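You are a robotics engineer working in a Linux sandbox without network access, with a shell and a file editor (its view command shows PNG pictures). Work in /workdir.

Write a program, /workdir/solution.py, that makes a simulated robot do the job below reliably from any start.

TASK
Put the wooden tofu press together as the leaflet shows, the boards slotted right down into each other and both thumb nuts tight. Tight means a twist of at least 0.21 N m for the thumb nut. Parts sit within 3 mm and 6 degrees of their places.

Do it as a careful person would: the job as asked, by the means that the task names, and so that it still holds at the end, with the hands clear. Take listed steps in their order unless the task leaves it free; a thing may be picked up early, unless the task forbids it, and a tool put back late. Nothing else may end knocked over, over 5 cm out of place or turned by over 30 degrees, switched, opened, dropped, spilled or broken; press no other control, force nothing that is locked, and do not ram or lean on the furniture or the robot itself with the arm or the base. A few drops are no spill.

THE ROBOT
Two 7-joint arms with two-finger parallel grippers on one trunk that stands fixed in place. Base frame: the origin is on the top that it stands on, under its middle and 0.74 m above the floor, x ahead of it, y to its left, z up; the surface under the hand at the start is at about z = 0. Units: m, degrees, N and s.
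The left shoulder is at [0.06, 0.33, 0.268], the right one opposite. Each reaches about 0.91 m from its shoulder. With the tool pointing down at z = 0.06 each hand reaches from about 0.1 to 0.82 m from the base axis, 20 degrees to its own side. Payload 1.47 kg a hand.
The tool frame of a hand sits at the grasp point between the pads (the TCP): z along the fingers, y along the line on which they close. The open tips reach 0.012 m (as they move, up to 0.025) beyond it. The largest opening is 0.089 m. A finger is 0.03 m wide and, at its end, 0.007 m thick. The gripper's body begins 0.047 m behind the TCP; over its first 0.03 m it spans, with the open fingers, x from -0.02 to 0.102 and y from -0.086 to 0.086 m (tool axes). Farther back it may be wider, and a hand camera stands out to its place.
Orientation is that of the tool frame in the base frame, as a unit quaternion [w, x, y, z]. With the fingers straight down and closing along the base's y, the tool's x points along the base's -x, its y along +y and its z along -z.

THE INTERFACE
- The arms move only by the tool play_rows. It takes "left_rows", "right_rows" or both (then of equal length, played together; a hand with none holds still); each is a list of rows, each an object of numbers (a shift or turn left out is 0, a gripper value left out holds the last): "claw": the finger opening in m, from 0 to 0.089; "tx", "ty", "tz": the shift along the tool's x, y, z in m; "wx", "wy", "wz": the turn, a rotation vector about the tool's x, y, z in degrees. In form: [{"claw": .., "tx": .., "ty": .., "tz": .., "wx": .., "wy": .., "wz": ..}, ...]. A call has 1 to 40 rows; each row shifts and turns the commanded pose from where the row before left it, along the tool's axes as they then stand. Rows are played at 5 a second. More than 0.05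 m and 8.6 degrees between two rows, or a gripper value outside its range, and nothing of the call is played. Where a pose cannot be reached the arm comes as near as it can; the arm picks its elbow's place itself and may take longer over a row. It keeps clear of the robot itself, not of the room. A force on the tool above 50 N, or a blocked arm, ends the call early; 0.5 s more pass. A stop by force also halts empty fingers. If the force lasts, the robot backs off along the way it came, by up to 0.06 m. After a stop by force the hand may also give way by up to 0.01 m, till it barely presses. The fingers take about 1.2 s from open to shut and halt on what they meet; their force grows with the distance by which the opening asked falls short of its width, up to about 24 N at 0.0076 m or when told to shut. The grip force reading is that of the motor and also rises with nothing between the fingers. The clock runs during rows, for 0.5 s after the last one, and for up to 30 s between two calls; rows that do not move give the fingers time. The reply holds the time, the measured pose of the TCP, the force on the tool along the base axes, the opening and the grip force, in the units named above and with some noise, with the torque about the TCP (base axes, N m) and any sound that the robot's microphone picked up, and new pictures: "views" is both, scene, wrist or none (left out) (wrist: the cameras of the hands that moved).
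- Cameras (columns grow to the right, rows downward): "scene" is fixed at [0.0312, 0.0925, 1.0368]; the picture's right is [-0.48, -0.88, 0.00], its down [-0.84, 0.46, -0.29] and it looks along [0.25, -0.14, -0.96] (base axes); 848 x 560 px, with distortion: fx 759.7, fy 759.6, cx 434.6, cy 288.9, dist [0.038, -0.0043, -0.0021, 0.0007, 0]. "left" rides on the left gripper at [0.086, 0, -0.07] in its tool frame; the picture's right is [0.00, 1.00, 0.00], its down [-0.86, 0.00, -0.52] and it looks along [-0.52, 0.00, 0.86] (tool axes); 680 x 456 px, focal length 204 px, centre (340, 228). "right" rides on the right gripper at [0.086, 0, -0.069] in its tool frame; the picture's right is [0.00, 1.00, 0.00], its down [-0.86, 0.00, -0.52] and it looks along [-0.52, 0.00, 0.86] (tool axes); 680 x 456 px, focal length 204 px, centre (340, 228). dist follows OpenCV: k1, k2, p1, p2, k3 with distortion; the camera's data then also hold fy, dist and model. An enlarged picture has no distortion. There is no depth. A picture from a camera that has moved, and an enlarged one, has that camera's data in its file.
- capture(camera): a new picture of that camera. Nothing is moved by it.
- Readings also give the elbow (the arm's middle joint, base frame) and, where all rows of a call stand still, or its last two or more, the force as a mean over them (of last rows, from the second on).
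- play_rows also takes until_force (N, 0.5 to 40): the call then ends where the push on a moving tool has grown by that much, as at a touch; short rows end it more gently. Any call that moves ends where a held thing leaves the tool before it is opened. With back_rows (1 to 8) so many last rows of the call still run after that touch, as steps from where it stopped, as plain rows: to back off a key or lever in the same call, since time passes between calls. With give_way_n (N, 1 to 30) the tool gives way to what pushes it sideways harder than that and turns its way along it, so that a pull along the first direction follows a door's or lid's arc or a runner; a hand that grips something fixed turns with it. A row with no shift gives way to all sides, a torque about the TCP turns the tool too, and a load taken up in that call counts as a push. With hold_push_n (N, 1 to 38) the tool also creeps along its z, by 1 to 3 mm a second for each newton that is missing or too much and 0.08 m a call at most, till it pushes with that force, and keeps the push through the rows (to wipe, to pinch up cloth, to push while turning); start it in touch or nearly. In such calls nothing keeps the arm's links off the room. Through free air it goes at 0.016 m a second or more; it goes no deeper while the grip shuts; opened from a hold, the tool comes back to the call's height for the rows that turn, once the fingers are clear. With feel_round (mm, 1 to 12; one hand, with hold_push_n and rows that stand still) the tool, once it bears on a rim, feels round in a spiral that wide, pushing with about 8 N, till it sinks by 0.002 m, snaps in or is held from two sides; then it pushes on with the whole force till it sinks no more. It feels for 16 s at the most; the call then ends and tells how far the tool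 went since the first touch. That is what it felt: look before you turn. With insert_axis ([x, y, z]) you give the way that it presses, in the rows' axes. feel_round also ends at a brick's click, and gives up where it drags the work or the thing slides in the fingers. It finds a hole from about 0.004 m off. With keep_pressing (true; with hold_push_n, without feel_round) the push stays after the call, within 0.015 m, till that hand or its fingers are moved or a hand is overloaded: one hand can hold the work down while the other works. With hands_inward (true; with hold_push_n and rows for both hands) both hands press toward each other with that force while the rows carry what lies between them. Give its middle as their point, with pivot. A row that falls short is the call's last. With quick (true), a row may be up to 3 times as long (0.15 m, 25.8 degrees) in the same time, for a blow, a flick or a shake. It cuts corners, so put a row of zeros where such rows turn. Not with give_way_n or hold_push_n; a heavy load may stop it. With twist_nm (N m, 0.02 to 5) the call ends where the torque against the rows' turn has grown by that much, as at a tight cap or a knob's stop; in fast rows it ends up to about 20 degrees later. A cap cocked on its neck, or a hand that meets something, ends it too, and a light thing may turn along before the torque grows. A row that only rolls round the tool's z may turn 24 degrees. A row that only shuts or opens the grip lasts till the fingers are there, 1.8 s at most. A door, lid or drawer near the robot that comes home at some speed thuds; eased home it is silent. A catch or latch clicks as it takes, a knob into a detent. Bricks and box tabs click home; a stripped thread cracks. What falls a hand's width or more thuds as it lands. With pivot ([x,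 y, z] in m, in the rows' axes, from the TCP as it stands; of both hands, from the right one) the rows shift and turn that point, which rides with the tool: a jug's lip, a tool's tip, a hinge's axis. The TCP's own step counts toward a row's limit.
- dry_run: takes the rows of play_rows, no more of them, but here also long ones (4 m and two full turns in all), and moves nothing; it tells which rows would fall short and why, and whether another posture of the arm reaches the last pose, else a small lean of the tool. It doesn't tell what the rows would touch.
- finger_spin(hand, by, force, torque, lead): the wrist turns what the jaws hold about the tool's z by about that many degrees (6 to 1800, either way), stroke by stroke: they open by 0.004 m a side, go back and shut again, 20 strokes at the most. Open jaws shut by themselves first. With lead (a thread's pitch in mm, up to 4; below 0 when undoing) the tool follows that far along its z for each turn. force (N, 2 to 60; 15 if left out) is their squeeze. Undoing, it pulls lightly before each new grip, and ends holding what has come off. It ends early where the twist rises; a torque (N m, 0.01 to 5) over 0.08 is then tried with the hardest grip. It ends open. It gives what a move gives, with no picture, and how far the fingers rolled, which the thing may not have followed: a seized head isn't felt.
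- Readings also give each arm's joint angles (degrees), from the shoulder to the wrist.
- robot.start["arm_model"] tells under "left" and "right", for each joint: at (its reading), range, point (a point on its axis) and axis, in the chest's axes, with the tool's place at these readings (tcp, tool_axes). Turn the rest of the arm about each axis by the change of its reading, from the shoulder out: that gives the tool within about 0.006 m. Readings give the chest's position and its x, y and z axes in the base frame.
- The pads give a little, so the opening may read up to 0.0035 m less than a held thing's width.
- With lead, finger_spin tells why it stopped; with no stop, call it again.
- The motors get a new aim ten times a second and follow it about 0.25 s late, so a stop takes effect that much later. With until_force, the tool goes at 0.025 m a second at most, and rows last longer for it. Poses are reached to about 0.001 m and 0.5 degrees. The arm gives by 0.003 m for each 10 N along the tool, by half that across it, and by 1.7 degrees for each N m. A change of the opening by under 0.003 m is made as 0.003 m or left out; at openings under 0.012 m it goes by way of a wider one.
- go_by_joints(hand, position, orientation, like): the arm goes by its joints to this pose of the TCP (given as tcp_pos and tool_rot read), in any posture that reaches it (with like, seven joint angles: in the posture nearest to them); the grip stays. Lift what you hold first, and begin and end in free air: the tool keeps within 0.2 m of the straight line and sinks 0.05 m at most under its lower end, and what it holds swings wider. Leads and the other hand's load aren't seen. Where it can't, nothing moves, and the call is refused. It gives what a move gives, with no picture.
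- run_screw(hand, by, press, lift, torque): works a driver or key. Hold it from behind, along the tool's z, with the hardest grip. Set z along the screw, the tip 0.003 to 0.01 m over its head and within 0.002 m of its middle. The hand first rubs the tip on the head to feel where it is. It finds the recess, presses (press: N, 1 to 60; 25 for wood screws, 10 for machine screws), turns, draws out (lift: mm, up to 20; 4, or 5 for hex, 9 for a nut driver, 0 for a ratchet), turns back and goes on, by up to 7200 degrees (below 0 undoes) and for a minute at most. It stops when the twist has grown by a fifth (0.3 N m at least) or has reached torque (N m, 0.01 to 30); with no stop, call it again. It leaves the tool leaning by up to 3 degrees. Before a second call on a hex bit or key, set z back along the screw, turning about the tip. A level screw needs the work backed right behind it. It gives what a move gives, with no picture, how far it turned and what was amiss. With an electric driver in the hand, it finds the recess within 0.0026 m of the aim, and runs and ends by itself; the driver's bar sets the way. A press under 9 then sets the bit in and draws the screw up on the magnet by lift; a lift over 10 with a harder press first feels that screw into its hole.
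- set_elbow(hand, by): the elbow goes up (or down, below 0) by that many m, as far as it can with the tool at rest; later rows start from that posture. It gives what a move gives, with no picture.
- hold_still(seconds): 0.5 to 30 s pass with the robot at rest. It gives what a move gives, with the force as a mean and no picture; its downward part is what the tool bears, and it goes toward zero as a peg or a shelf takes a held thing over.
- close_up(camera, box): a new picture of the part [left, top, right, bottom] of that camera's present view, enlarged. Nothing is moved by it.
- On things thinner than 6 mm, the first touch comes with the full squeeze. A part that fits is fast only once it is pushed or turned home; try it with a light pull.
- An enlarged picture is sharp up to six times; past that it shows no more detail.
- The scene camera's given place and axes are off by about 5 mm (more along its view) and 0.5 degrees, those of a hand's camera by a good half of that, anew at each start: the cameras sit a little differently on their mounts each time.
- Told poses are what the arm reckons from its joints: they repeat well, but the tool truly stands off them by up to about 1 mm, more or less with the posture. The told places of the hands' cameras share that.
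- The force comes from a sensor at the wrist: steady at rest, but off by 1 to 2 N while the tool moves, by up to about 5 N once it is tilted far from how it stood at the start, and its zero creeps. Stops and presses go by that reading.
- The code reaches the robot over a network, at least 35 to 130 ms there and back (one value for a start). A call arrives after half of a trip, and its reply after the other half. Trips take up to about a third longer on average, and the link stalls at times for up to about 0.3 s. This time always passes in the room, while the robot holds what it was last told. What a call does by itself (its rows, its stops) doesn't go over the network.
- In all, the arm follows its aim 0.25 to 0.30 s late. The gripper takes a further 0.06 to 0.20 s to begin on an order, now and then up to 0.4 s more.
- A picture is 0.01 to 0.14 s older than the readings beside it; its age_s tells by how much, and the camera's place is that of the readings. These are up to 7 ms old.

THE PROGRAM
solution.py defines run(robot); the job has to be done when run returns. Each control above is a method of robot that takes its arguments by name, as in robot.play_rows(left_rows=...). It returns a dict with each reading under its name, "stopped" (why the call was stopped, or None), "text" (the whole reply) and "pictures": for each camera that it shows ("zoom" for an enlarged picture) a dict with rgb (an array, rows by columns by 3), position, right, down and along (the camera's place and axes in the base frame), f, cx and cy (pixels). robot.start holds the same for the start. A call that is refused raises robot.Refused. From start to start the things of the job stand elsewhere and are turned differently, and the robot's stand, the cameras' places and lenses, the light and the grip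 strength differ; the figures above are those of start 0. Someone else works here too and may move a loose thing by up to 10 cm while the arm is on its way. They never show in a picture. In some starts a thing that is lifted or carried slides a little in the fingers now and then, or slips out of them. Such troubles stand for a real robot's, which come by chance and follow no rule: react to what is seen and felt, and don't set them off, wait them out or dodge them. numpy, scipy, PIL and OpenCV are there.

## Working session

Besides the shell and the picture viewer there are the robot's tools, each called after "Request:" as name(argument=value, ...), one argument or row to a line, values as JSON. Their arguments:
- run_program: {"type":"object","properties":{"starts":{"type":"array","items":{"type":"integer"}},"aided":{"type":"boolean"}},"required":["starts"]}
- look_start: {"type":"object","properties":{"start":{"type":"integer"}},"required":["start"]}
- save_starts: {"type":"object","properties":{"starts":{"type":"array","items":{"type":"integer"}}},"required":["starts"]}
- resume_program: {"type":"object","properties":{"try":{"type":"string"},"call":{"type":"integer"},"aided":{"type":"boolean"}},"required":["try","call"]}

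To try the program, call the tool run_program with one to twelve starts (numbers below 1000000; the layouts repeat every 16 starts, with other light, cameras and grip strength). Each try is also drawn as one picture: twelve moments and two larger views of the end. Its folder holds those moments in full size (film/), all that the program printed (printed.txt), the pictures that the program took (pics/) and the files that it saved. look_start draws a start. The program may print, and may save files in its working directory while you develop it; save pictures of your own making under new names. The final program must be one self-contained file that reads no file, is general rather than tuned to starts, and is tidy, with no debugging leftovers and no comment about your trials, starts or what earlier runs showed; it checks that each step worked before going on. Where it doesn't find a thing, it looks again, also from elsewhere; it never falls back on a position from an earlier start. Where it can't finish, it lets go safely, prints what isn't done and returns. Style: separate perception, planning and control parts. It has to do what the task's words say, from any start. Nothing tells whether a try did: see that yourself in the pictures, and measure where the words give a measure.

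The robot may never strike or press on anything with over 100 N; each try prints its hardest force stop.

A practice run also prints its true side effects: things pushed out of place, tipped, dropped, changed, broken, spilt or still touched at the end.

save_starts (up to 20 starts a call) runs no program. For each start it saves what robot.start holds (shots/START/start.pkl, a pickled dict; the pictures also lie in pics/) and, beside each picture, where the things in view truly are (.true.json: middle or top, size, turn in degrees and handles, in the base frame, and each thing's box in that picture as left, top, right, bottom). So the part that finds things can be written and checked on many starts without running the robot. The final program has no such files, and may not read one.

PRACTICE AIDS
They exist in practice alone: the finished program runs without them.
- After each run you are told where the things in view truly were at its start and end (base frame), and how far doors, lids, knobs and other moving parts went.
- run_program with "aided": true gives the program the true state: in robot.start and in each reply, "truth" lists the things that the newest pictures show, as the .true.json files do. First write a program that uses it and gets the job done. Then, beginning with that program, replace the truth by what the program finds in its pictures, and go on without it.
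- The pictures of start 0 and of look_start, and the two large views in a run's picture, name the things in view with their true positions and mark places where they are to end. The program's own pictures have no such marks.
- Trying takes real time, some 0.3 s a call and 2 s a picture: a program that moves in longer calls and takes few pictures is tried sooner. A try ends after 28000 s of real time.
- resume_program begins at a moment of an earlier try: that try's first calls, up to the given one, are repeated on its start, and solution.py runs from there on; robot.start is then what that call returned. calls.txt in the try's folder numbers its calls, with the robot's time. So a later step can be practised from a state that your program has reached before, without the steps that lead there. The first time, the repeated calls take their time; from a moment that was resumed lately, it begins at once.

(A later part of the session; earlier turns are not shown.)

```bash
cd /workdir; cat src/54_* src/60_*
```

```text
GUARD = 6.0    # newtons at which a move that should be free stops


class Taker:
    """Picks a part up, or slides it over the table."""

    SLIDING_PUSH = 6.0    # N
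    MOST_PULL = 9.0

    def __init__(self, crew, transfer):
        self.crew, self.world, self.transfer = crew, crew.world, transfer
        self.hand = crew.hand_of(transfer.arm)
        self.thing, self.kind, self.grasp = transfer.thing, transfer.thing.kind, transfer.grasp

    def way_in(self, doubt):
        """Look at the part, and give the way to it as it lies now."""
        fit = sight_loose(self.hand, self.world, self.thing, doubt)
        if fit.support < 0.5 or fit.quality < 0.45:
            raise Setback(f"the {self.kind.name} is not where it was")
        self.world.correct(self.thing, fit.pose)
        way = pick_way(fit.pose, self.grasp)
        if not self.crew.planner.still_free(self.transfer, way, self.hand.posture, self.crew.other(self.hand).posture):
            self.hand.rise()
            raise Misfit(f"there is no room to grip the {self.kind.name} that way")
        return way

    def come_near(self):
        """Bring the hand to just above the part; gives the way on from there."""
        hand, pick = self.hand, self.transfer.pick
        way = pick_way(pick.part, self.grasp)
        self.crew.planner.tried.append(way.tight[0])
        hand.set_opening(self.grasp.opening)
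        self.crew.travel(hand, pick.posture)
        self.thing.pose = pick.part
        hand.go(way.aloft[1], until_force=GUARD)
        way = self.way_in(5 * MM)
        hand.go(*way.aloft[1:], step=0.005, until_force=GUARD)
        return way

    def grip(self):
        """Shut the fingers, which centre the part and square it between them."""
        hand, planned = self.hand, self.grasp.held
        hand.set_opening(self.grasp.width - 1.5 * MM if self.kind.soft else 0.0)
        hand.play([{}])
        seen = inverse(hand.tool) @ self.thing.pose
        hand.taken = pose(np.where(Y_AXIS, planned[:3, 3], seen[:3, 3]),
                          turn_of(seen @ inverse(planned)) * Y_AXIS) @ pose(turn=planned[:3, :3])
        hand.load = replace(self.grasp, held=hand.taken)
        hand.check_load()
        self.world.loose.remove(self.thing)

    def take_hold(self):
        hand = self.hand
        hand.go(self.come_near().tight[0], step=0.004, until_force=GUARD)
        way = self.way_in(2 * MM)
        if distance(hand.tool, way.tight[0]) > 1.2 * MM:
            hand.ease_to(way.tight[0], until_force=GUARD)
        self.grip()

    def take(self):
        hand = self.hand
        self.take_hold()
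        top, hover, lifted = pick_way(hand.part, hand.load).aloft
        if not hand.move(lifted, step=0.005, until_force=self.MOST_PULL):
            hand.let_go(self.grasp.opening)
            raise Setback(f"the {self.kind.name} does not come free")
        hand.go(hover, top)
        watch_load(hand, self.world, [hand.look_at(apply(hand.part, self.kind.corners))])

    def slide(self):
        hand, shift = self.hand, self.transfer.shift
        hand.move(raised(self.come_near().tight[0], -4 * MM), step=0.002, until_force=3)
        if not hand.stopped:
            raise Setback(f"the finger tips do not meet the {self.kind.name}")
        pushing, start = {"hold_push_n": self.SLIDING_PUSH, "insert_axis": hand.downward}, hand.tool
        hand.play([{}] * 5, **pushing)
        hand.move(shifted(hand.tool, shift), step=0.003, **pushing)
        self.thing.pose = shifted(self.thing.pose, (hand.tool - start)[:3, 3] * (1, 1, 0))
        hand.rise()


def watch_load(hand, world, views):
    """See how the hand holds its part now; it is taken to have slid only if that fits clearly better."""
    load = hand.load
    fit, slid = sight_held(hand, world, views, hand.taken, 0.5 * MM), sight_held(hand, world, views, load.held, 6 * MM)
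    if slid.quality > fit.quality + 0.12 and slid.support > fit.support:
        fit, hand.taken = slid, inverse(hand.tool) @ slid.pose
    if fit.support < 0.35 and load.kind.soft:
        hand.load = None
        raise Setback(f"the {load.kind.name} is not between the fingers")
    hand.load = replace(load, held=inverse(hand.tool) @ fit.pose)


def hand_over(crew, giver, posture):
    """Hold the part out in that posture, and let the other hand take it by its top."""
    crew.travel(giver, posture)
    watch_load(giver, crew.world, [giver.look_at(apply(giver.part, giver.load.kind.corners))])
    transfer = crew.planner.taking_over(giver.arm, giver.load, giver.posture)
    if not transfer:
        raise Setback(f"the other hand does not get at the {giver.load.kind.name}")
    crew.world.loose.append(transfer.thing)
    Taker(crew, transfer).take_hold()
    giver.let_go(giver.load.opening)
    giver.go(giver.tool @ pose((0, 0, -0.11)), step=0.01, until_force=GUARD)


def set_down(crew, hand, reach):
    """Set the hand's part down on the table."""
    crew.travel(hand, reach.posture)
    watch_load(hand, crew.world, [hand.look_at(apply(hand.part, hand.load.kind.corners))])
    grasp = hand.load
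    way = place_way(reach.part, grasp, Step(grasp.kind, None))
    hand.go(*way.aloft, until_force=GUARD)
    hand.move(raised(way.tight[0], -3 * MM), step=0.002, until_force=3)
    hand.check_load()
    foot = apply(reach.part, grasp.kind.corners)[:, 2].min()
    crew.world.loose.append(Thing(grasp.kind, raised(reach.part, -foot)))
    hand.let_go(grasp.opening)
    hand.go(*pick_way(hand.tool @ grasp.held, grasp).aloft[::-1], step=0.01)


class Fitter:
    """Builds the hand's part into the press."""

    ABOVE = 4 * MM         # how far above a gate a part is lined up
    IN_LINE = 0.5 * MM
    HOME = 2.5 * MM
    FIRM = 8.0             # N; a part that bears this push can feel for its way in
    ASIDES = np.array([(0, 0), (0, 0), (1, 0), (-1, 0), (0, 1), (0, -1), (2, 0), (-2, 0)])

    def __init__(self, crew, hand, step, reach):
        self.crew, self.world, self.hand, self.step, self.kind = crew, crew.world, hand, step, step.kind
        self.posture = reach.posture
        self.seat = flat(*step.seat[:2, 3], yaw_of(inverse(self.world.base.pose) @ reach.part), step.seat[2, 3])

    @property
    def target(self):
        return self.world.base.pose @ self.seat

    @property
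    def height(self):
        """How far the held part is above its seat."""
        return self.hand.part[2, 3] - self.target[2, 3]

    def watch_base(self, views, doubt, blockers=()):
        fit = sight_base(self.hand, self.world, views, blockers, doubt)
        if fit.support < 0.45 or fit.weakest < 0.15:
            raise Setback("the base is not where it was")
        self.world.base.pose = flat(*fit.pose[:2, 3], yaw_of(fit.pose), fit.pose[2, 3])

    def look(self, points):
        """A view of the whole base and a closer one of the points."""
        return [self.hand.look_at(apply(self.world.base.pose, BASE.corners)), self.hand.look_at(points)]

    def measure(self):
        """See how the held part stands to the base."""
        hand, corners = self.hand, self.kind.corners
        mouth = apply(raised(self.target, min(self.step.gates[0], self.height)), corners * (1, 1, 0))
        views = self.look(np.r_[apply(hand.part, corners), mouth])
        watch_load(hand, self.world, views)
        self.watch_base(views, 2 * MM)
        if self.kind.round:
            self.seat = flat(*self.seat[:2, 3], yaw_of(inverse(self.world.base.pose) @ hand.part), self.seat[2, 3])

    def line_up(self, height, aside):
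        """Bring the part to that height above its seat, as nearly as the arm's play allows."""
        hand, goal = self.hand, self.target @ pose((*aside, height))
        for _ in range(6):
            miss = apply(hand.part, self.kind.corners) - apply(goal, self.kind.corners)
            if np.hypot(*miss[:, :2].T).max() < self.IN_LINE and np.abs(miss[:, 2]).max() < 1.5 * MM:
                break
            hand.ease_to(hand.load.tool_at(goal), until_force=GUARD)
            hand.check_load()

    def lower(self, height):
        """Go straight down to that height above the seat, or till the part meets something, and look."""
        hand = self.hand
        hand.move(raised(hand.tool, height - self.height), step=1.5 * MM, until_force=self.step.push)
        hand.check_load()
        self.measure()

    def approach(self):
        hand = self.hand
        self.crew.travel(hand, self.posture)
        views = [hand.look_at(apply(self.world.base.pose, BASE.corners), 15 * MM)]
        self.watch_base(views, 6 * MM)
        way = place_way(self.target, hand.load, self.step)
        self.crew.planner.tried.append(way.tight[0])
        if np.isinf(Planner.crowding(way, hand.load, Room(self.world.solids()), -0.5 * MM)):
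            raise Setback(f"there is no room to set the {self.kind.name} in")
        hand.go(*way.aloft, until_force=GUARD)
        self.measure()

    def pass_gate(self, gate, aside):
        """Lead the part through a gate, on to just above the next one or to its seat; tells whether it got through."""
        step = self.step
        then = max([other + self.ABOVE for other in step.gates if other < gate], default=-3 * MM)
        enough = gate - step.entry if step.entry and then < 0 else max(then, 0) + self.HOME
        self.line_up(gate + self.ABOVE, aside)
        self.lower(then)
        if self.height > enough and step.push >= self.FIRM:
            self.hand.feel_round(step.push)
            self.lower(then)
        return self.height < enough

    def insert(self):
        """Lead the part through its gates; where it sticks, back off and try again a little to one side."""
        gates = list(self.step.gates)
        self.line_up(gates[0] + self.ABOVE, (0, 0))
        self.measure()
        for aside in self.ASIDES * self.step.play:
            while gates and self.pass_gate(gates[0], aside):
                gates.pop(0)
            if not gates:
                return
            self.hand.go(raised(self.hand.tool, gates[0] + self.ABOVE - self.height), step=0.003)
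        raise Setback(f"the {self.kind.name} does not go in")

    def press_home(self):
        """Press on the part's top with the finger tips, on either side in turn; tells whether it is felt to be home."""
        hand, top, felt = self.hand, self.kind.corners[:, 2].max(), []
        hand.set_opening(0.0)
        points = apply(hand.tool, hand_points(0.0, 3 * MM))
        tips = shifted(hand.tool, -points[points[:, 2] < points[:, 2].min() + MM].mean(0))
        for x in np.array([-1, 1, -1, 1, -1]) * 23 * MM:
            home = shifted(tips, apply(self.target, (x, 0, top)))
            above = raised(home, self.step.gates[-1] + 10 * MM)
            hand.go(above, step=0.01, until_force=GUARD)
            hand.move(raised(home, -5 * MM), step=0.002, until_force=12)
            felt.append(abs(hand.tool[2, 3] - home[2, 3]) < self.HOME)
            hand.go(above, step=0.01)
            if felt[-2:] == [True, True]:
                return True
        return False

    def looks_right(self):
        """Look at how the part sits; a nut, which has been felt to be tight, gets the benefit of the doubt."""
        views = self.look(apply(self.target, self.kind.corners))
        self.watch_base(views, 2 * MM, [(self.kind.shape, self.target)])
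        fit = sight_seated(self.hand, self.world, views, self.kind, self.target)
        miss = apply(fit.pose, self.kind.corners) - apply(self.target, self.kind.corners)
        return miss[:, 2].max() < 3 * MM if fit.support > 0.6 else self.step.screwed

    def finish(self):
        """Screw the held part home if it is a nut, let go, and see to it that the part sits right."""
        hand, opening = self.hand, self.hand.load.opening
        home = self.height < self.HOME or self.kind.round
        if self.step.screwed:
            Screwer(hand, self.target).screw_home()
        hand.let_go(opening)
        hand.go(raised(hand.tool, self.step.gates[0] + PLACE_HOVER), step=0.005, until_force=GUARD)
        if not (home and self.looks_right()) and (self.kind.round or not (self.press_home() or self.looks_right())):
            raise Setback(f"the {self.kind.name} does not sit right")
        self.world.built.append(Thing(self.kind, self.seat))
        hand.rise()

    def build_in(self):
        self.approach()
        self.insert()
        self.finish()

    def take_over(self, transfer):
        """Go on with a part that is in its place already, but perhaps not home."""
        Taker(self.crew, transfer).take_hold()
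        self.measure()
        if not self.step.screwed:
            self.lower(-3 * MM)
        self.finish()


class Screwer:
    """Runs the hand's nut, which rests on its thread, down to its seat and tightens it."""

    PUSH = 5.0         # N; keeps the base from turning along, and takes little from the grip
    TIGHT = 0.21       # N m
    AMPLE = 0.32
    OPEN = 40 * MM

    def __init__(self, hand, seat):
        self.hand = hand
        self.start = flat(*seat[:2, 3], yaw_of(hand.tool) - np.pi, hand.load.tool_at(seat)[2, 3]) @ DOWN

    def turn_back(self):
        hand = self.hand
        hand.roll(offset(hand.tool, self.start)[5], [{"claw": self.OPEN}])
        if distance(hand.tool, self.start) > MM:
            hand.ease_to(self.start)

    def brisk_stroke(self):
        """Tells whether the nut turned freely."""
        free = self.hand.roll(STROKE, [{"claw": 0.0}], twist_nm=0.12)
        self.turn_back()
        return free

    def slow_stroke(self):
        """Turn till the torque is ample or the pads ride up over the nut's lobes; gives the torque that it bore."""
        hand, step, window = self.hand, 2.5 * DEG, 4
        at_rest, twists = hand.mean_twist(5), []
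        hand.set_opening(0.0)
        narrowest = hand.opening
        hand.play([{}] * 4, hold_push_n=self.PUSH)
        while len(twists) * step < STROKE:
            hand.play([{"wz": step / DEG}, {}], hold_push_n=self.PUSH)
            twists.append(hand.twist - at_rest)
            narrowest = min(narrowest, hand.opening)
            borne = np.convolve(twists, np.ones(window) / window)
            slipping = narrowest < NUT.holds[0].width + 0.3 * MM and hand.opening > narrowest + 0.7 * MM
            if slipping or borne.max() > self.AMPLE or (borne > 0.15).sum() * step > 50 * DEG:
                break
        self.turn_back()
        return borne.max()

    def screw_home(self):
        hand = self.hand
        hand.play_all([{"wz": STROKE / DEG / 12, "tz": 0.1 * MM}] * 12, twist_nm=0.15)
        hand.load = None
        self.turn_back()
        resisted = 0
        for _ in range(45):
            if resisted or not self.brisk_stroke():
                borne = self.slow_stroke()
                resisted += borne > 0.15
                if borne > self.TIGHT + 0.03 or (resisted > 2 and borne > self.TIGHT):
                    return
                if resisted > 4:
                    break
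        raise Setback("the thumb nut does not get tight")
# =============================================================================
# The job
# =============================================================================


class Job:
    """Goes through the leaflet's steps; after a setback it looks the table over again."""

    SETBACKS = 7    # for one step
    MOVES = 30

    def __init__(self, robot):
        self.crew, self.failures = Crew(robot), (Setback, robot.Refused)
        self.world, self.planner, self.chooser = self.crew.world, self.crew.planner, Chooser(self.crew.planner)
        self.taken_over = Counter()

    def fetch(self, step):
        """With empty hands: take a part up, slide one out, or go on with one that is in its place."""
        crew, chooser = self.crew, self.chooser
        if not self.world.loose_ones(step.kind):
            raise Setback(f"no {step.kind.name} is in sight")
        lodged = (step.screwed or self.taken_over[step] < 2) and chooser.lodged(step)
        transfer = lodged or chooser.making_way() or chooser.for_step(step)
        if not transfer:
            raise Setback(f"the {step.kind.name} is out of reach")
        hand = crew.hand_of(transfer.arm)
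        crew.park(crew.other(hand))
        if lodged:
            self.taken_over[step] += 1
            Fitter(crew, hand, step, transfer.pick).take_over(transfer)
        elif transfer.shift is None:
            Taker(crew, transfer).take()
        else:
            Taker(crew, transfer).slide()

    def put_aside(self, hand, places):
        """Set the hand's part down at the first of the places that it gets to."""
        kind = hand.load.kind
        rests = [hold.rest for hold in (kind.side_holds if hand.load.sideways else kind.holds[:1])]
        for target in (place @ rest for place in places for rest in rests):
            tips = apply(hand.load.tool_at(target), hand_points(hand.load.opening, 5 * MM))[:, 2].min()
            reach = self.planner.placing(hand.arm, hand.load, Step(kind, None), raised(target, max(0.0, -tips)))
            if reach:
                return set_down(self.crew, hand, reach)
        raise Setback(f"there is no place to set the {kind.name} down")

    def deliver(self, hand, step):
        """With a part in the hand: build it in, hand it over, or set it down for another grasp."""
        crew, load = self.crew, hand.load
        crew.park(crew.other(hand))
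        if load.sideways:
            posture = self.planner.holding_out(hand.arm, load)
            if posture is None:
                return self.put_aside(hand, self.planner.free_places(load.kind, hand.part))
            return hand_over(crew, hand, posture)
        reach = load.kind is step.kind and self.planner.placing(hand.arm, load, step, self.world.seat_of(step))
        if reach:
            return Fitter(crew, hand, step, reach).build_in()
        return self.put_aside(hand, self.chooser.stopovers(load.kind))

    def build(self):
        """Work till all steps are done, or one has been tried long enough."""
        setbacks, moves, in_doubt = Counter(), Counter(), True
        while self.world.steps_left:
            step = self.world.steps_left[0]
            moves[step] += 1
            if setbacks[step] >= self.SETBACKS or moves[step] > self.MOVES:
                return
            try:
                if in_doubt:
                    self.crew.take_stock(LOOKOUTS[max(setbacks[step] - 1, 0) % len(LOOKOUTS)])
                in_doubt = False
                if self.crew.carrier:
                    self.deliver(self.crew.carrier, step)
                else:
                    self.fetch(step)
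            except self.failures as setback:
                print(f"Setback: {setback}.")
                setbacks[step] += 1
                in_doubt = not isinstance(setback, Misfit) or bool(self.crew.carrier)

    def clear_hands(self):
        """Set down what is still held, and park."""
        for _ in range(3):
            hand = self.crew.carrier
            try:
                if hand:
                    hand.rise()
                    self.put_aside(hand, self.planner.free_places(hand.load.kind, hand.part))
            except self.failures as setback:
                print(f"Setback: {setback}.")
        self.crew.park_both()

    def run(self):
        self.crew.wake()
        self.build()
        self.clear_hands()
        missing = ", ".join(step.kind.name for step in self.world.steps_left)
        print(f"Not built in: {missing}." if missing else "The press is together.")


def run(robot):
    Job(robot).run()
```

```bash
cd /workdir; cat dev/R.py; echo ------; cat dev/inject.py; echo -----; wc -l dev/dbg.py; cat runs/042_start74/printed.txt | head -40
```

```text
exec(open('/workdir/dev/S.py').read())
KINDS={'tofu press base':BASE,'drain plate':PLATE,'long side board':LONG_BOARD,'short end board':SHORT_BOARD,'wooden plunger':PLUNGER,'press bar':BAR,'rubber buffer':BUFFER,'thumb nut':NUT,'leaflet':LEAFLET,'lr':RACKS[LONG_BOARD],'sr':RACKS[SHORT_BOARD]}
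def unpack(p):
    v=View(dict(p,rgb=cv2.imdecode(p['png'],1)),p['frame']); v.covered=cv2.imdecode(p['covered'],0); return v
def shape_of(n): return MAST if n=='mast' else KINDS[n].shape if isinstance(n,str) else gripper_shape(n or 0.0)
def load(run,n,tag=''): return pickle.load(open(f'/workdir/runs/{run}/d/{n:03d}{tag}.pkl','rb'))
def arms_of(i):
    s=pickle.load(open(f'/workdir/shots/{i%16}/start.pkl','rb')); return [Arm(s['arm_model'][h],pose(s['chest position'])) for h in('left','right')]
def survey_of(run,n):
    d=load(run,n,'_survey'); w=World.unseen([.3,-.3])
    if d['base']: w.base=Thing(BASE,d['base'][0][1])
    w.built=[Thing(KINDS[k],p) for k,p in d['built']]
    w.loose=[Thing(KINDS[k],p) for k,p in d.get('loose',[])]; w.standing=[Thing(KINDS[k],p) for k,p in d.get('standing',[])]
    return d,w,Survey([unpack(p) for p in d['wide']],sharp_of(d)),[KINDS[k] for k in d['wanted']]
def sighting(run,n):
    d=load(run,n); d['views']=[unpack(p) for p in d['views']]; d['bl']=[(shape_of(s),p) for s,p in d['bl']]; d['kind']=KINDS[d['shape']]; return d
def err(d,place,name=None):
    name=name or d['shape']; c=apply(place,(0,0,np.ptp(KINDS[name].corners[:,2])/2))
    return min([(c-t['centre'])@place[:3,:3]/MM for t in d['truth'] if t['name']==name],key=np.linalg.norm).round(1)
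def sharp_of(d):
    if len(d['sharp'])==2: return [unpack(p) for p in d['sharp']]
    out=[]
    for ps in (d['sharp'][:4],d['sharp'][4:]):
        ps=[dict(p,rgb=cv2.imdecode(p['png'],1),covered=cv2.imdecode(p['covered'],0)) for p in ps]
        v=View(stitch(ps),ps[0]['frame']); v.covered=stitch(ps,'covered')['covered']; out.append(v)
    return out
------
# ---- dev: let carried parts fall now and then
class _Slippery(_Robot):
    def __init__(s,r):
        super().__init__(r); s.rng=np.random.default_rng(int(abs(r.start['pictures']['left']['rgb'].sum()))%100000); s.left=3; s.job=None
    def __getattr__(s,n):
        f=super().__getattr__(n)
        def w(**k):
            r=f(**k); h=s.job and s.job.crew.carrier
            if h and n in('play_rows','go_by_joints') and s.left and (k.get('hand')==h.name or h.name+'_rows' in k):
                z=r[h.name+'_tcp_pos'][2]-h.tool[2,3]+apply(h.part,h.load.kind.corners)[:,2].min()
                odds={LONG_BOARD:2,SHORT_BOARD:2,PLATE:1.5}.get(h.load.kind,1)*(.045 if z>.1 else .02)
                if z>.012 and not h.load.sideways and s.rng.random()<odds:
                    s.left-=1; _l('INJECT',h.load.kind.name,'at',np.array(r[h.name+'_tcp_pos'])/MM,'foot %.0f'%(z/MM)); g=s.rng.normal
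                    p=_Robot.__getattr__(s,'play_rows'); m={'tx':g(0,.002),'wy':g(0,1)}
                    p(**{h.name+'_rows':[{'claw':min(h.opening+.008,.089),**m}]*2+[{q:-v for q,v in m.items()}]*2+[{}]*2})
                    r=p(**{h.name+'_rows':[{'claw':h.load.width-.0015 if h.load.kind.soft else 0.0}]})
            return r
        return w
def run(robot):
    t=time.time(); r=_Slippery(robot); job=Job(r); r.job=job; job.run(); _l('real %.0f s'%(time.time()-t))
-----
115 dev/dbg.py
Setback: there is no room to grip the drain plate that way.
Setback: the right hand was stopped on its way.
While parking: the right arm finds no free way.
While parking: the right arm finds no free way.
Setback: the right arm finds no free way.
Setback: the left hand was stopped on its way.
Setback: the left hand was stopped on its way.
Setback: the left hand was stopped on its way.
Setback: the left hand was stopped on its way.
Setback: the left hand was stopped on its way.
Setback: the left hand was stopped on its way.
Setback: the left hand was stopped on its way.
Not built in: buffer, thumb nut, thumb nut.
```

```bash
cd /workdir; grep -n -i -E "slide|stopped|SHORT|STOP" runs/042_start74/log.txt | head -30 | cut -c1-260; sed -n 48,62p runs/042_start74/calls.txt | cut -c1-220
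```

```text
4:  25   15.7 SURVEY#1 True [('base', 204.0, 132.0, 91), ('long bo', 362.0, -30.0, 177), ('long bo', 360.0, -72.0, 177), ('short b', 206.0, -241.0, 6), ('short b', 201.0, -200.0, 6), ('plunger', 386.0, 303.0, 3), ('press b', 359.0, 121.0, 96), ('drain p', 172.
8:  37   98.7 == SLIDE drain plate right [171.03 311.97  -0.11] [70.  0.  0.] cost 1.8
10:  44  117.4   stop right row 11:  F [-0.2  0.1  0.8] op 0.0 z 39.9
13:  54  148.7   stop right row 5:  F [0.  0.1 0.3] op 70.8 z 30.5
14:  54  148.7 >>> Setback: the right hand was stopped on its way.
17:  70  154.3 SURVEY#5 True [('base', 204.0, 131.0, 91), ('long bo', 362.0, -32.0, 177), ('long bo', 359.0, -74.0, 177), ('short b', 205.0, -242.0, 6), ('short b', 200.0, -200.0, 6), ('plunger', 385.0, 301.0, 2), ('press b', 359.0, 120.0, 96), ('drain p', 194
19:  88  195.0 SURVEY#6 True [('base', 203.0, 133.0, 91), ('long bo', 362.0, -31.0, 177), ('long bo', 359.0, -73.0, 177), ('short b', 205.0, -241.0, 6), ('short b', 201.0, -200.0, 6), ('plunger', 384.0, 304.0, 3), ('press b', 358.0, 123.0, 96), ('drain p', 194
29: 110  276.1   stop left row 14:  F [ 0.4  0.2 -0.1] op 57.1 z 28.0
107: 247  506.9 == TAKE short board left cost 3.5 [ 205.44 -241.24    9.87] grasp [-55.5   0. ]
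113: 260  530.2 -- FIT short board
128: 285  570.5   stop left row 23:  F [-0.2  0.5  0.3] op 8.0 z 70.2
135: 292  578.5 == TAKE short board left cost 2.4 [ 199.4  -198.86    9.87] grasp [-55.5   0. ]
141: 304  597.9 -- FIT short board
156: 326  634.9   stop left row 23:  F [-0.5  0.9  0.4] op 8.0 z 69.1
179: 357  685.8   stop left row 31:  F [-0.6  1.4  0.6] op 22.1 z 100.7
202: 385  728.8   stop left row 33:  F [-0.3  1.1  0.6] op 27.9 z 122.1
233: 436  815.0   SHORT left [ 0.21 -0.6  12.63  0.07 -0.03 -0.15] [  14.  -86.  -75.  173.  -67.   94. -127.] ["left hand out of reach, approached as far as the arm can: row 12 (row 12: the arm would meet the robot's body; short by 0.005 m and 0.0 degrees)", 
234: 436  815.0 >>> Setback: the left hand was stopped on its way.
235: 437  817.4   SHORT left [ 11.29   0.83 -63.12   0.06   0.15   0.01] [  20.  -88.  -54.  166.  -46.  103. -125.] ["left hand out of reach, approached as far as the arm can: row 9 (row 9: the arm would meet the robot's body; short by 0.005 m and 0.0 degrees
236: 454  823.8 SURVEY#154 True [('base', 204.0, 132.0, 91), ('buffer', 182.0, 436.0, 0), ('thumb n', 109.0, -82.0, 7), ('thumb n', 158.0, -20.0, -4), ('leaflet', 588.0, 59.0, -85), ('long ra', 362.0, -51.0, 177), ('short r', 204.0, -220.0, 6)]
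239: 462  854.5   SHORT left [ 0.57 -0.49 15.59 -0.06  0.18  0.31] [  14.  -86.  -74.  173.  -66.   94. -127.] ["left hand out of reach, approached as far as the arm can: row 11 (row 11: the arm would meet the robot's body; short by 0.005 m and 0.0 degrees)", 
240: 462  854.5 >>> Setback: the left hand was stopped on its way.
241: 463  856.9   SHORT left [ 10.46   0.42 -64.62   0.     0.     0.  ] [  20.  -89.  -54.  166.  -46.  103. -125.] ["left hand out of reach, approached as far as the arm can: row 9 (row 9: the arm would meet the robot's body; short by 0.007 m and 0.0 degrees
242: 483  867.5 SURVEY#156 True [('base', 203.0, 132.0, 91), ('buffer', 181.0, 435.0, 0), ('thumb n', 108.0, -83.0, 6), ('thumb n', 157.0, -20.0, 12), ('leaflet', 587.0, 58.0, -84), ('long ra', 360.0, -52.0, 177), ('short r', 203.0, -220.0, 6)]
245: 492  899.7   SHORT left [-0.21 -0.2  15.99 -0.03 -0.19  0.35] [  14.  -86.  -74.  173.  -66.   94. -127.] ["left hand out of reach, approached as far as the arm can: row 12 (row 12: the arm would meet the robot's body; short by 0.005 m and 0.0 degrees)", 
246: 492  899.7 >>> Setback: the left hand was stopped on its way.
247: 493  902.1   SHORT left [ 11.19   0.79 -63.77   0.11   0.04   0.01] [  20.  -88.  -54.  166.  -46.  103. -124.] ["left hand out of reach, approached as far as the arm can: row 9 (row 9: the arm would meet the robot's body; short by 0.006 m and 0.0 degrees
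248: 512  910.1 SURVEY#158 True [('base', 203.0, 133.0, 91), ('buffer', 181.0, 436.0, 0), ('thumb n', 109.0, -82.0, 8), ('thumb n', 158.0, -20.0, 16), ('leaflet', 587.0, 60.0, -85), ('long ra', 361.0, -51.0, 177), ('short r', 203.0, -219.0, 7)]
251: 521  942.4   SHORT left [ 0.32 -1.1  12.37  0.16  0.    0.01] [  14.  -85.  -75.  173.  -67.   93. -127.] ["left hand out of reach, approached as far as the arm can: row 12 (row 12: the arm would meet the robot's body; short by 0.005 m and 0.0 degrees)", 
252: 521  942.4 >>> Setback: the left hand was stopped on its way.
48 135.1 s play_rows
49 136.7 s go_by_joints
50 138.2 s go_by_joints
51 143.2 s play_rows
52 143.3 s close_up
53 147.0 s play_rows
54 148.7 s play_rows
55 150.0 s go_by_joints
56 154.3 s play_rows
57 157.2 s capture
58 157.3 s close_up
59 157.4 s close_up
60 157.5 s close_up
61 157.6 s close_up
62 157.6 s close_up
```

```bash
cd /workdir; cat dev/dbg.py; sed -n 4,30p runs/042_start74/log.txt | cut -c1-330; sed -n 226,233p runs/042_start74/log.txt | cut -c1-400
```

```text
# ---- development logging (not part of the final program)
import pickle,time,os,re
np.set_printoptions(precision=2,suppress=True,linewidth=220)
_LOG=open('log.txt','w',buffering=1); _S=dict(n=0,calls=0,t=0.0); _print=print
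_TR=open('track.txt','w',buffering=1)
def _l(*a): _print('%4d %6.1f'%(_S['calls'],_S['t']),*a,file=_LOG)
def print(*a): _print(*a); _l('>>>',*a)
def mmdeg(v): return np.r_[v[:3]/MM,v[3:]/DEG]
def _draw(view,shape,place,bl):
    im=np.clip(view.rgb[...,::-1],0,255).astype(np.uint8).copy()
    pts,pix,nrm=seen_edges(view,shape,place,bl)
    if len(pts):
        way,c=nearest_edges(view,pix,nrm,1.5)
        for p,w,k in zip(pix,way,c):
            cv2.circle(im,tuple(np.round(p*16).astype(int)),16,(0,255,0) if abs(w)<1.3 and k>EDGE_CONTRAST else (0,0,255),-1,cv2.LINE_AA,4)
    return im
_fe=fit_edges
def fit_edges(views,shape,guess,sigma,pivot=None,blockers=(),search=True):
    f=_fe(views,shape,guess,sigma,pivot,blockers,search); _S['last']=(views,shape,guess,blockers); _S['args']=(sigma,pivot); return f
_KINDS={'tofu press base':BASE,'drain plate':PLATE,'long side board':LONG_BOARD,'short end board':SHORT_BOARD,'wooden plunger':PLUNGER,'press bar':BAR,'rubber buffer':BUFFER,'thumb nut':NUT,'leaflet':LEAFLET,'lr':RACKS[LONG_BOARD],'sr':RACKS[SHORT_BOARD]}
def _name(shape):
    for n,k in _KINDS.items():
        if k.shape is shape: return n
    if shape is MAST: return 'mast'
    return next((o/1000 for o in range(-2,92) if gripper_shape(o/1000) is shape),None)
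def _err(shape,place):
    n=_name(shape); c=apply(place,(0,0,np.ptp(np.vstack(shape.corners)[:,2])/2))
    e=[(c-t['centre'])@place[:3,:3]/MM for t in _S.get('truth') or [] if t['name']==n]
    return 'ERR %s'%min(e,key=np.linalg.norm).round(1) if e else ''
_vi=View.__init__
def _view_init(v,picture,frame): _vi(v,picture,frame); v.picture={k:picture[k] for k in ('f','cx','cy')}; v.picture['rgb']=np.clip(picture['rgb'],0,255).astype(np.uint8)
View.__init__=_view_init
def _pack(v):
    p=v.picture
    return dict(png=cv2.imencode('.png',np.clip(np.asarray(p['rgb']),0,255).astype(np.uint8))[1],f=p['f'],cx=p['cx'],cy=p['cy'],frame=v.frame,covered=cv2.imencode('.png',v.covered)[1])
def _wrap_sight(name):
    fn=globals()[name]
    def w(hand,world,*a):
        f=fn(hand,world,*a); views,shape,guess,bl=_S['last']; _S['n']+=1
        tag=name[6:]; d=offset(guess,f.pose)
        if tag=='held': d=offset(pose(guess[:3,3],hand.tool[:3,:3]),f.pose@pose(turn=guess[:3,:3].T@hand.tool[:3,:3])); tag+='%.1f'%(a[-1]/MM)
        _l('  see#%d'%_S['n'],tag,'s%.2f w%.2f n%d'%(f.support,f.weakest,f.count),mmdeg(d),_err(shape,f.pose))
        os.makedirs('d',exist_ok=True)
        pickle.dump(dict(views=[_pack(v) for v in views],shape=_name(shape),guess=guess,args=_S['args'],bl=[(_name(s),p) for s,p in bl],pose=f.pose,truth=_S.get('truth')),open('d/%03d.pkl'%_S['n'],'wb'))
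        cv2.imwrite('d/%03d_%s.jpg'%(_S['n'],tag),np.hstack([cv2.resize(_draw(v,shape,f.pose,bl),(680,456)) for v in views]),[1,80])
        return f
    globals()[name]=w
for _n in [n for n in list(globals()) if n.startswith('sight_')]: _wrap_sight(_n)
def _wrap(cls,name,before=None,after=None):
    fn=getattr(cls,name)
    def w(self,*a,**k):
        if before: before(self,*a,**k)
        r=fn(self,*a,**k)
        if after: after(self,r,*a,**k)
        return r
    setattr(cls,name,w)
def _after_read(h,r,reply):
    _S['t']=reply.get('time_s',_S['t'])
    if h.stopped: _l('  stop',h.name,re.sub(r'stopped in | \(\w+ hand\)|the force on the tool changed by as much as was asked|; the commanded.*','',h.stopped)[:90],'F',h.force,'op %.1f'%(h.opening/MM),'z %.1f'%(h.tool[2,3]/MM))
    if reply.get('heard'): _l('  HEARD',reply['heard'])
    _TR.write('%d %s %s %.4f\n'%(_S['calls'],h.name,' '.join('%.4f'%x for x in h.posture),h.opening))
    _S['grip']=reply.get(h.name+'_gripper_force')
_wrap(Hand,'read',after=_after_read)
_wrap(Hand,'calibrate',after=lambda h,f:_l('cal',h.name,'%.2f'%f.support,mmdeg(offset(h.told_mount,h.mount))))
_wrap(Fitter,'press_home',after=lambda f,r:_l('  PRESSED',r))
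_wrap(Taker,'slide',before=lambda t:_l('== SLIDE',t.kind.name,t.hand.name,t.thing.pose[:3,3]/MM,t.transfer.shift/MM,'cost %.1f'%t.transfer.cost))
_wrap(Hand,'swing',after=lambda h,r,p:not len(p) or h.arm.apart(h.posture,p[-1])<.035 or _l('  swing failed',h.name,np.degrees(h.posture).round(),np.degrees(p).round()))
def _after_play(h,r,rows,**k):
    if 'hold_push_n' in k and 'wz' in rows[0]: _S.setdefault('tw',[]).append((h.twist,h.opening,h.force[2]))
_wrap(Hand,'play',after=_after_play)
_wrap(Hand,'mean_twist',after=lambda h,r,c:_S.__setitem__('rest',r))
_wrap(Screwer,'brisk_stroke',after=lambda s,r:_S.__setitem__('spins',_S.get('spins',0)+1))
def _after_slow(s,r):
    t=np.array(_S.pop('tw')); _l('  SLOW after',_S.get('spins'),'borne %.3f'%r,'rest %.3f'%_S['rest'],'tw',' '.join('%d'%round(100*(x-_S['rest'])) for x in t[:,0]),'| op',' '.join('%d'%round(x*1e4-300) for x in t[:,1]),'| Fz %.1f'%t[:,2].mean())
_wrap(Screwer,'slow_stroke',after=_after_slow)
_wrap(Taker,'take',before=lambda t:(_S.__setitem__('spins',0),_l('== TAKE',t.kind.name,t.hand.name,'cost %.1f'%t.transfer.cost,t.thing.pose[:3,3]/MM,'grasp',mmdeg(offset(DOWN,inverse(t.grasp.held)))[[0,4]])))
_wrap(Taker,'grip',after=lambda t,r:_l('  gripped %.1f'%(t.hand.opening/MM),_S['grip'],mmdeg(offset(inverse(t.grasp.held),inverse(t.hand.load.held)))))
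_wrap(Fitter,'approach',before=lambda f:_l('-- FIT',f.kind.name))
_wrap(Fitter,'line_up',after=lambda f,r,h,a:_l('  lined %.0f'%(h/MM),mmdeg(offset(raised(f.target,h),f.hand.part))))
_wrap(Fitter,'lower',after=lambda f,r,h:_l('  lowered %.0f:'%(h/MM),mmdeg(offset(f.target,f.hand.part)),'F',f.hand.force,'op %.1f'%(f.hand.opening/MM)))
def _before_survey(s,world,wanted,hints):
    os.makedirs('d',exist_ok=True); T=lambda ts:[(_name(t.kind.shape),t.pose) for t in ts if t]
    pickle.dump(dict(wide=[_pack(v) for v in s.wide],sharp=[_pack(v) for v in s.sharp],base=T([world.base]),built=T(world.built),wanted=[_name(k.shape) for k in wanted],hints=hints,loose=T(world.loose),standing=T(world.standing),truth=_S.get('truth')),open('d/%03d_survey.pkl'%(_S['n']+1),'wb'))
def _after_survey(s,r,world,wanted,hints):
    _S['n']+=1; os.makedirs('d',exist_ok=True)
    _l('SURVEY#%d'%_S['n'],r,[(t.kind.name[:7],*(t.pose[:2,3]/MM).round().tolist(),round(yaw_of(t.pose)/DEG),*(['z%.0f t%.0f'%(t.pose[2,3]/MM,tilt_of(t.pose)/DEG),_err(t.kind.shape,t.pose)] if tilt_of(t.pose)>.01 else [])) for t in ([world.base] if world.base else [])+world.loose+world.standing])
    ims=[np.clip(v.rgb[...,::-1],0,255).astype(np.uint8) for v in s.sharp]
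    cv2.imwrite('d/%03d_survey.jpg'%_S['n'],np.vstack(ims))
_wrap(Survey,'update',before=_before_survey,after=_after_survey)
class _Robot:
    def __init__(s,r): s.r=r; s.start=r.start; s.Refused=r.Refused
    def __getattr__(s,n):
        f=getattr(s.r,n)
        def w(**k):
            _S['calls']+=1
            try:
                r=f(**k)
                if r.get('truth'): _S['truth']=r['truth']['things'] if isinstance(r['truth'],dict) else r['truth']
                return r
            except s.r.Refused as e: _l('  REFUSED',n,str(e)[:200]); raise
        return w
_run=run
def run(robot):
    t=time.time(); _run(_Robot(robot)); _l('real %.0f s'%(time.time()-t))
_wrap(Fitter,'take_over',before=lambda f,t:_l('== TAKE OVER',f.kind.name,t.thing.pose[:3,3]/MM))
_ho=hand_over
def hand_over(crew,giver,posture): _l('== HAND OVER',giver.name); _ho(crew,giver,posture)
_sd=set_down
def set_down(crew,hand,reach): _l('== SET DOWN',hand.load.kind.name,reach.part[:3,3]/MM); _sd(crew,hand,reach)
import resource
_wrap(Job,'clear_hands',after=lambda j,r:_l('peak MB',resource.getrusage(resource.RUSAGE_SELF).ru_maxrss//1024))
def _after_move(h,r,*goals,**k):
    if not r and not h.stopped: _l('  SHORT',h.name,mmdeg(offset(h.tool,goals[-1])),np.degrees(h.posture).round(),_S.get('text','').replace('\n',' ')[:0]+str(_S.get('notes')))
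_wrap(Hand,'move',after=_after_move)
_wrap(Hand,'read',before=lambda h,reply:_S.update(text=reply.get('text',''),notes=[l[:250] for l in reply.get('text','').split('\n') if not re.match(r'left_|right_|chest|time_s',l)]))
  25   15.7 SURVEY#1 True [('base', 204.0, 132.0, 91), ('long bo', 362.0, -30.0, 177), ('long bo', 360.0, -72.0, 177), ('short b', 206.0, -241.0, 6), ('short b', 201.0, -200.0, 6), ('plunger', 386.0, 303.0, 3), ('press b', 359.0, 121.0, 96), ('drain p', 172.0, 313.0, 76), ('buffer', 182.0, 436.0, 0), ('buffer', 240.0, 398.0, 0),
  25   15.7 == TAKE drain plate left cost 2.3 [171.76 312.68  -0.  ] grasp [ 33.79 -30.  ]
  32   59.6   see#2 loose s0.96 w0.96 n182 [ 0.86 -0.54 -0.11  0.    0.    0.01] ERR [ 0.   0.  -0.1]
  33   62.8 >>> Setback: there is no room to grip the drain plate that way.
  37   98.7 == SLIDE drain plate right [171.03 311.97  -0.11] [70.  0.  0.] cost 1.8
  42  110.8   see#3 loose s0.97 w0.93 n199 [-0.32 -0.43  0.45  0.    0.    0.04] ERR [-0.3 -0.4  0.3]
  44  117.4   stop right row 11:  F [-0.2  0.1  0.8] op 0.0 z 39.9
  47  128.8 == TAKE drain plate right cost 1.7 [239.29 314.68   0.34] grasp [30.  0.]
  52  143.2   see#4 loose s1.00 w1.00 n189 [-0.71 -0.03 -0.08  0.    0.   -1.27] ERR [-0.2 -0.6  0.3]
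  54  148.7   stop right row 5:  F [0.  0.1 0.3] op 70.8 z 30.5
  54  148.7 >>> Setback: the right hand was stopped on its way.
  56  154.3 >>> While parking: the right arm finds no free way.
  56  154.3 >>> While parking: the right arm finds no free way.
  70  154.3 SURVEY#5 True [('base', 204.0, 131.0, 91), ('long bo', 362.0, -32.0, 177), ('long bo', 359.0, -74.0, 177), ('short b', 205.0, -242.0, 6), ('short b', 200.0, -200.0, 6), ('plunger', 385.0, 301.0, 2), ('press b', 359.0, 120.0, 96), ('drain p', 194.0, 307.0, 76), ('thumb n', 157.0, -18.0, 16), ('thumb n', 108.0, -81.0, 
  70  154.3 >>> Setback: the right arm finds no free way.
  88  195.0 SURVEY#6 True [('base', 203.0, 133.0, 91), ('long bo', 362.0, -31.0, 177), ('long bo', 359.0, -73.0, 177), ('short b', 205.0, -241.0, 6), ('short b', 201.0, -200.0, 6), ('plunger', 384.0, 304.0, 3), ('press b', 358.0, 123.0, 96), ('drain p', 194.0, 309.0, 76), ('buffer', 181.0, 436.0, 0), ('buffer', 239.0, 398.0, 0),
  89  228.4 == TAKE drain plate left cost 3.3 [193.62 308.74   0.06] grasp [-33.79  30.  ]
  96  241.0   see#7 loose s1.00 w1.00 n156 [-1.42 -0.05 -0.04  0.    0.   -0.08] ERR [0.2 0.7 0. ]
  99  246.4   see#8 loose s1.00 w1.00 n156 [ 0.06 -0.31  0.1   0.    0.   -0.02] ERR [0.2 0.4 0.1]
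 101  249.3   gripped 57.1 27.4 [0.17 0.   0.3  0.   0.02 0.  ]
 104  253.8   see#9 held0.5 s0.99 w0.99 n124 [-0.09 -0.32 -0.33  0.18  0.03 -0.26] ERR [ 0.3 -0.   0.5]
 104  253.8   see#10 held6.0 s1.00 w1.00 n125 [-0.05 -0.32 -0.45  0.2  -0.05 -0.27] ERR [ 0.3 -0.   0.6]
 104  253.8 == SET DOWN drain plate [ 375. -225.    0.]
 108  264.4   see#11 held0.5 s0.77 w0.67 n96 [-0.91 -0.02  0.07  0.03 -0.08 -0.07] ERR [0.3 0.7 1.4]
 108  264.4   see#12 held6.0 s1.00 w1.00 n125 [-0.76  0.15  0.74 -0.   -1.96 -0.03] ERR [-0.   0.6  1.1]
 110  276.1   stop left row 14:  F [ 0.4  0.2 -0.1] op 57.1 z 28.0
 114  291.0 == TAKE drain plate right cost 1.1 [ 375. -225.    0.] grasp [30.54 -5.  ]
 421  785.1   see#149 held6.0 s0.88 w0.87 n135 [-1.    0.08 -1.98  0.02 -0.19 -0.  ] ERR [ 0.4  0.1 -0.1]
 421  785.1   see#150 base s0.71 w0.66 n172 [-0.01 -0.17  0.01  0.01 -0.01  0.02] ERR [0.3 1.1 1.7]
 421  785.1   lowered -3: [ 0.77 -0.19 -2.6  -0.35  0.01  0.  ] F [-0.3 -0.3  0. ] op 21.2
 425  789.5   see#151 base s0.77 w0.74 n240 [ 0.07  0.02 -0.25  0.01 -0.02  0.02] ERR [0.3 1.1 1.5]
 425  789.5   see#152 seated s0.84 w0.81 n224 [-0.45 -0.16 -0.24  0.18  0.18  0.  ] ERR [-0.4 -0.7  0.2]
 428  799.3 == TAKE buffer left cost 2.6 [180.99 435.1   -0.01] grasp [-1.71 10.  ]
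 435  811.8   see#153 loose s0.94 w0.92 n200 [-0.08 -0.8   0.32  0.    0.    0.  ] ERR [-0.7 -0.  -0.2]
 436  815.0   SHORT left [ 0.21 -0.6  12.63  0.07 -0.03 -0.15] [  14.  -86.  -75.  173.  -67.   94. -127.] ["left hand out of reach, approached as far as the arm can: row 12 (row 12: the arm would meet the robot's body; short by 0.005 m and 0.0 degrees)", "left joints allow a turn about the tool's z of: [0.0, -340.0]"]
```

```bash
cd /workdir; sed -n 48,58p runs/042_start74/track.txt | cut -c1-420; ls runs/042_start74/d | head -20
```

```text
93 left 0.4573 -1.2078 -0.6458 2.5761 0.1100 1.3491 -1.8151 0.0708
94 left 0.4154 -1.3718 -0.9041 2.7471 -0.3526 1.6808 -1.6650 0.0708
95 left 0.3543 -1.2723 -1.2671 2.9269 -0.6894 1.4312 -1.7785 0.0708
97 left 0.3578 -1.1764 -1.4853 3.0491 -0.8954 1.2322 -1.7593 0.0708
98 left 0.4014 -1.1292 -1.5725 3.0456 -0.9599 1.1729 -1.7663 0.0708
100 left 0.4136 -1.1257 -1.5795 3.0404 -0.9564 1.1711 -1.7663 0.0571
101 left 0.4136 -1.1257 -1.5795 3.0404 -0.9564 1.1711 -1.7663 0.0571
102 left 0.3718 -1.1659 -1.4870 3.0439 -0.8866 1.2287 -1.7680 0.0571
103 left 0.4171 -1.3631 -0.8971 2.7489 -0.3456 1.6808 -1.6720 0.0571
105 left 0.5027 -0.6056 -0.4957 2.1084 -0.1449 1.6581 -1.7663 0.0567
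106 left 0.6493 0.1518 -0.1536 1.4678 0.0663 1.6371 -1.8553 0.0567
001_survey.jpg
001_survey.pkl
002.pkl
002_loose.jpg
003.pkl
003_loose.jpg
004.pkl
004_loose.jpg
005_survey.jpg
005_survey.pkl
006_survey.jpg
006_survey.pkl
007.pkl
007_loose.jpg
008.pkl
008_loose.jpg
009.pkl
009_held0.5.jpg
010.pkl
010_held6.0.jpg
```

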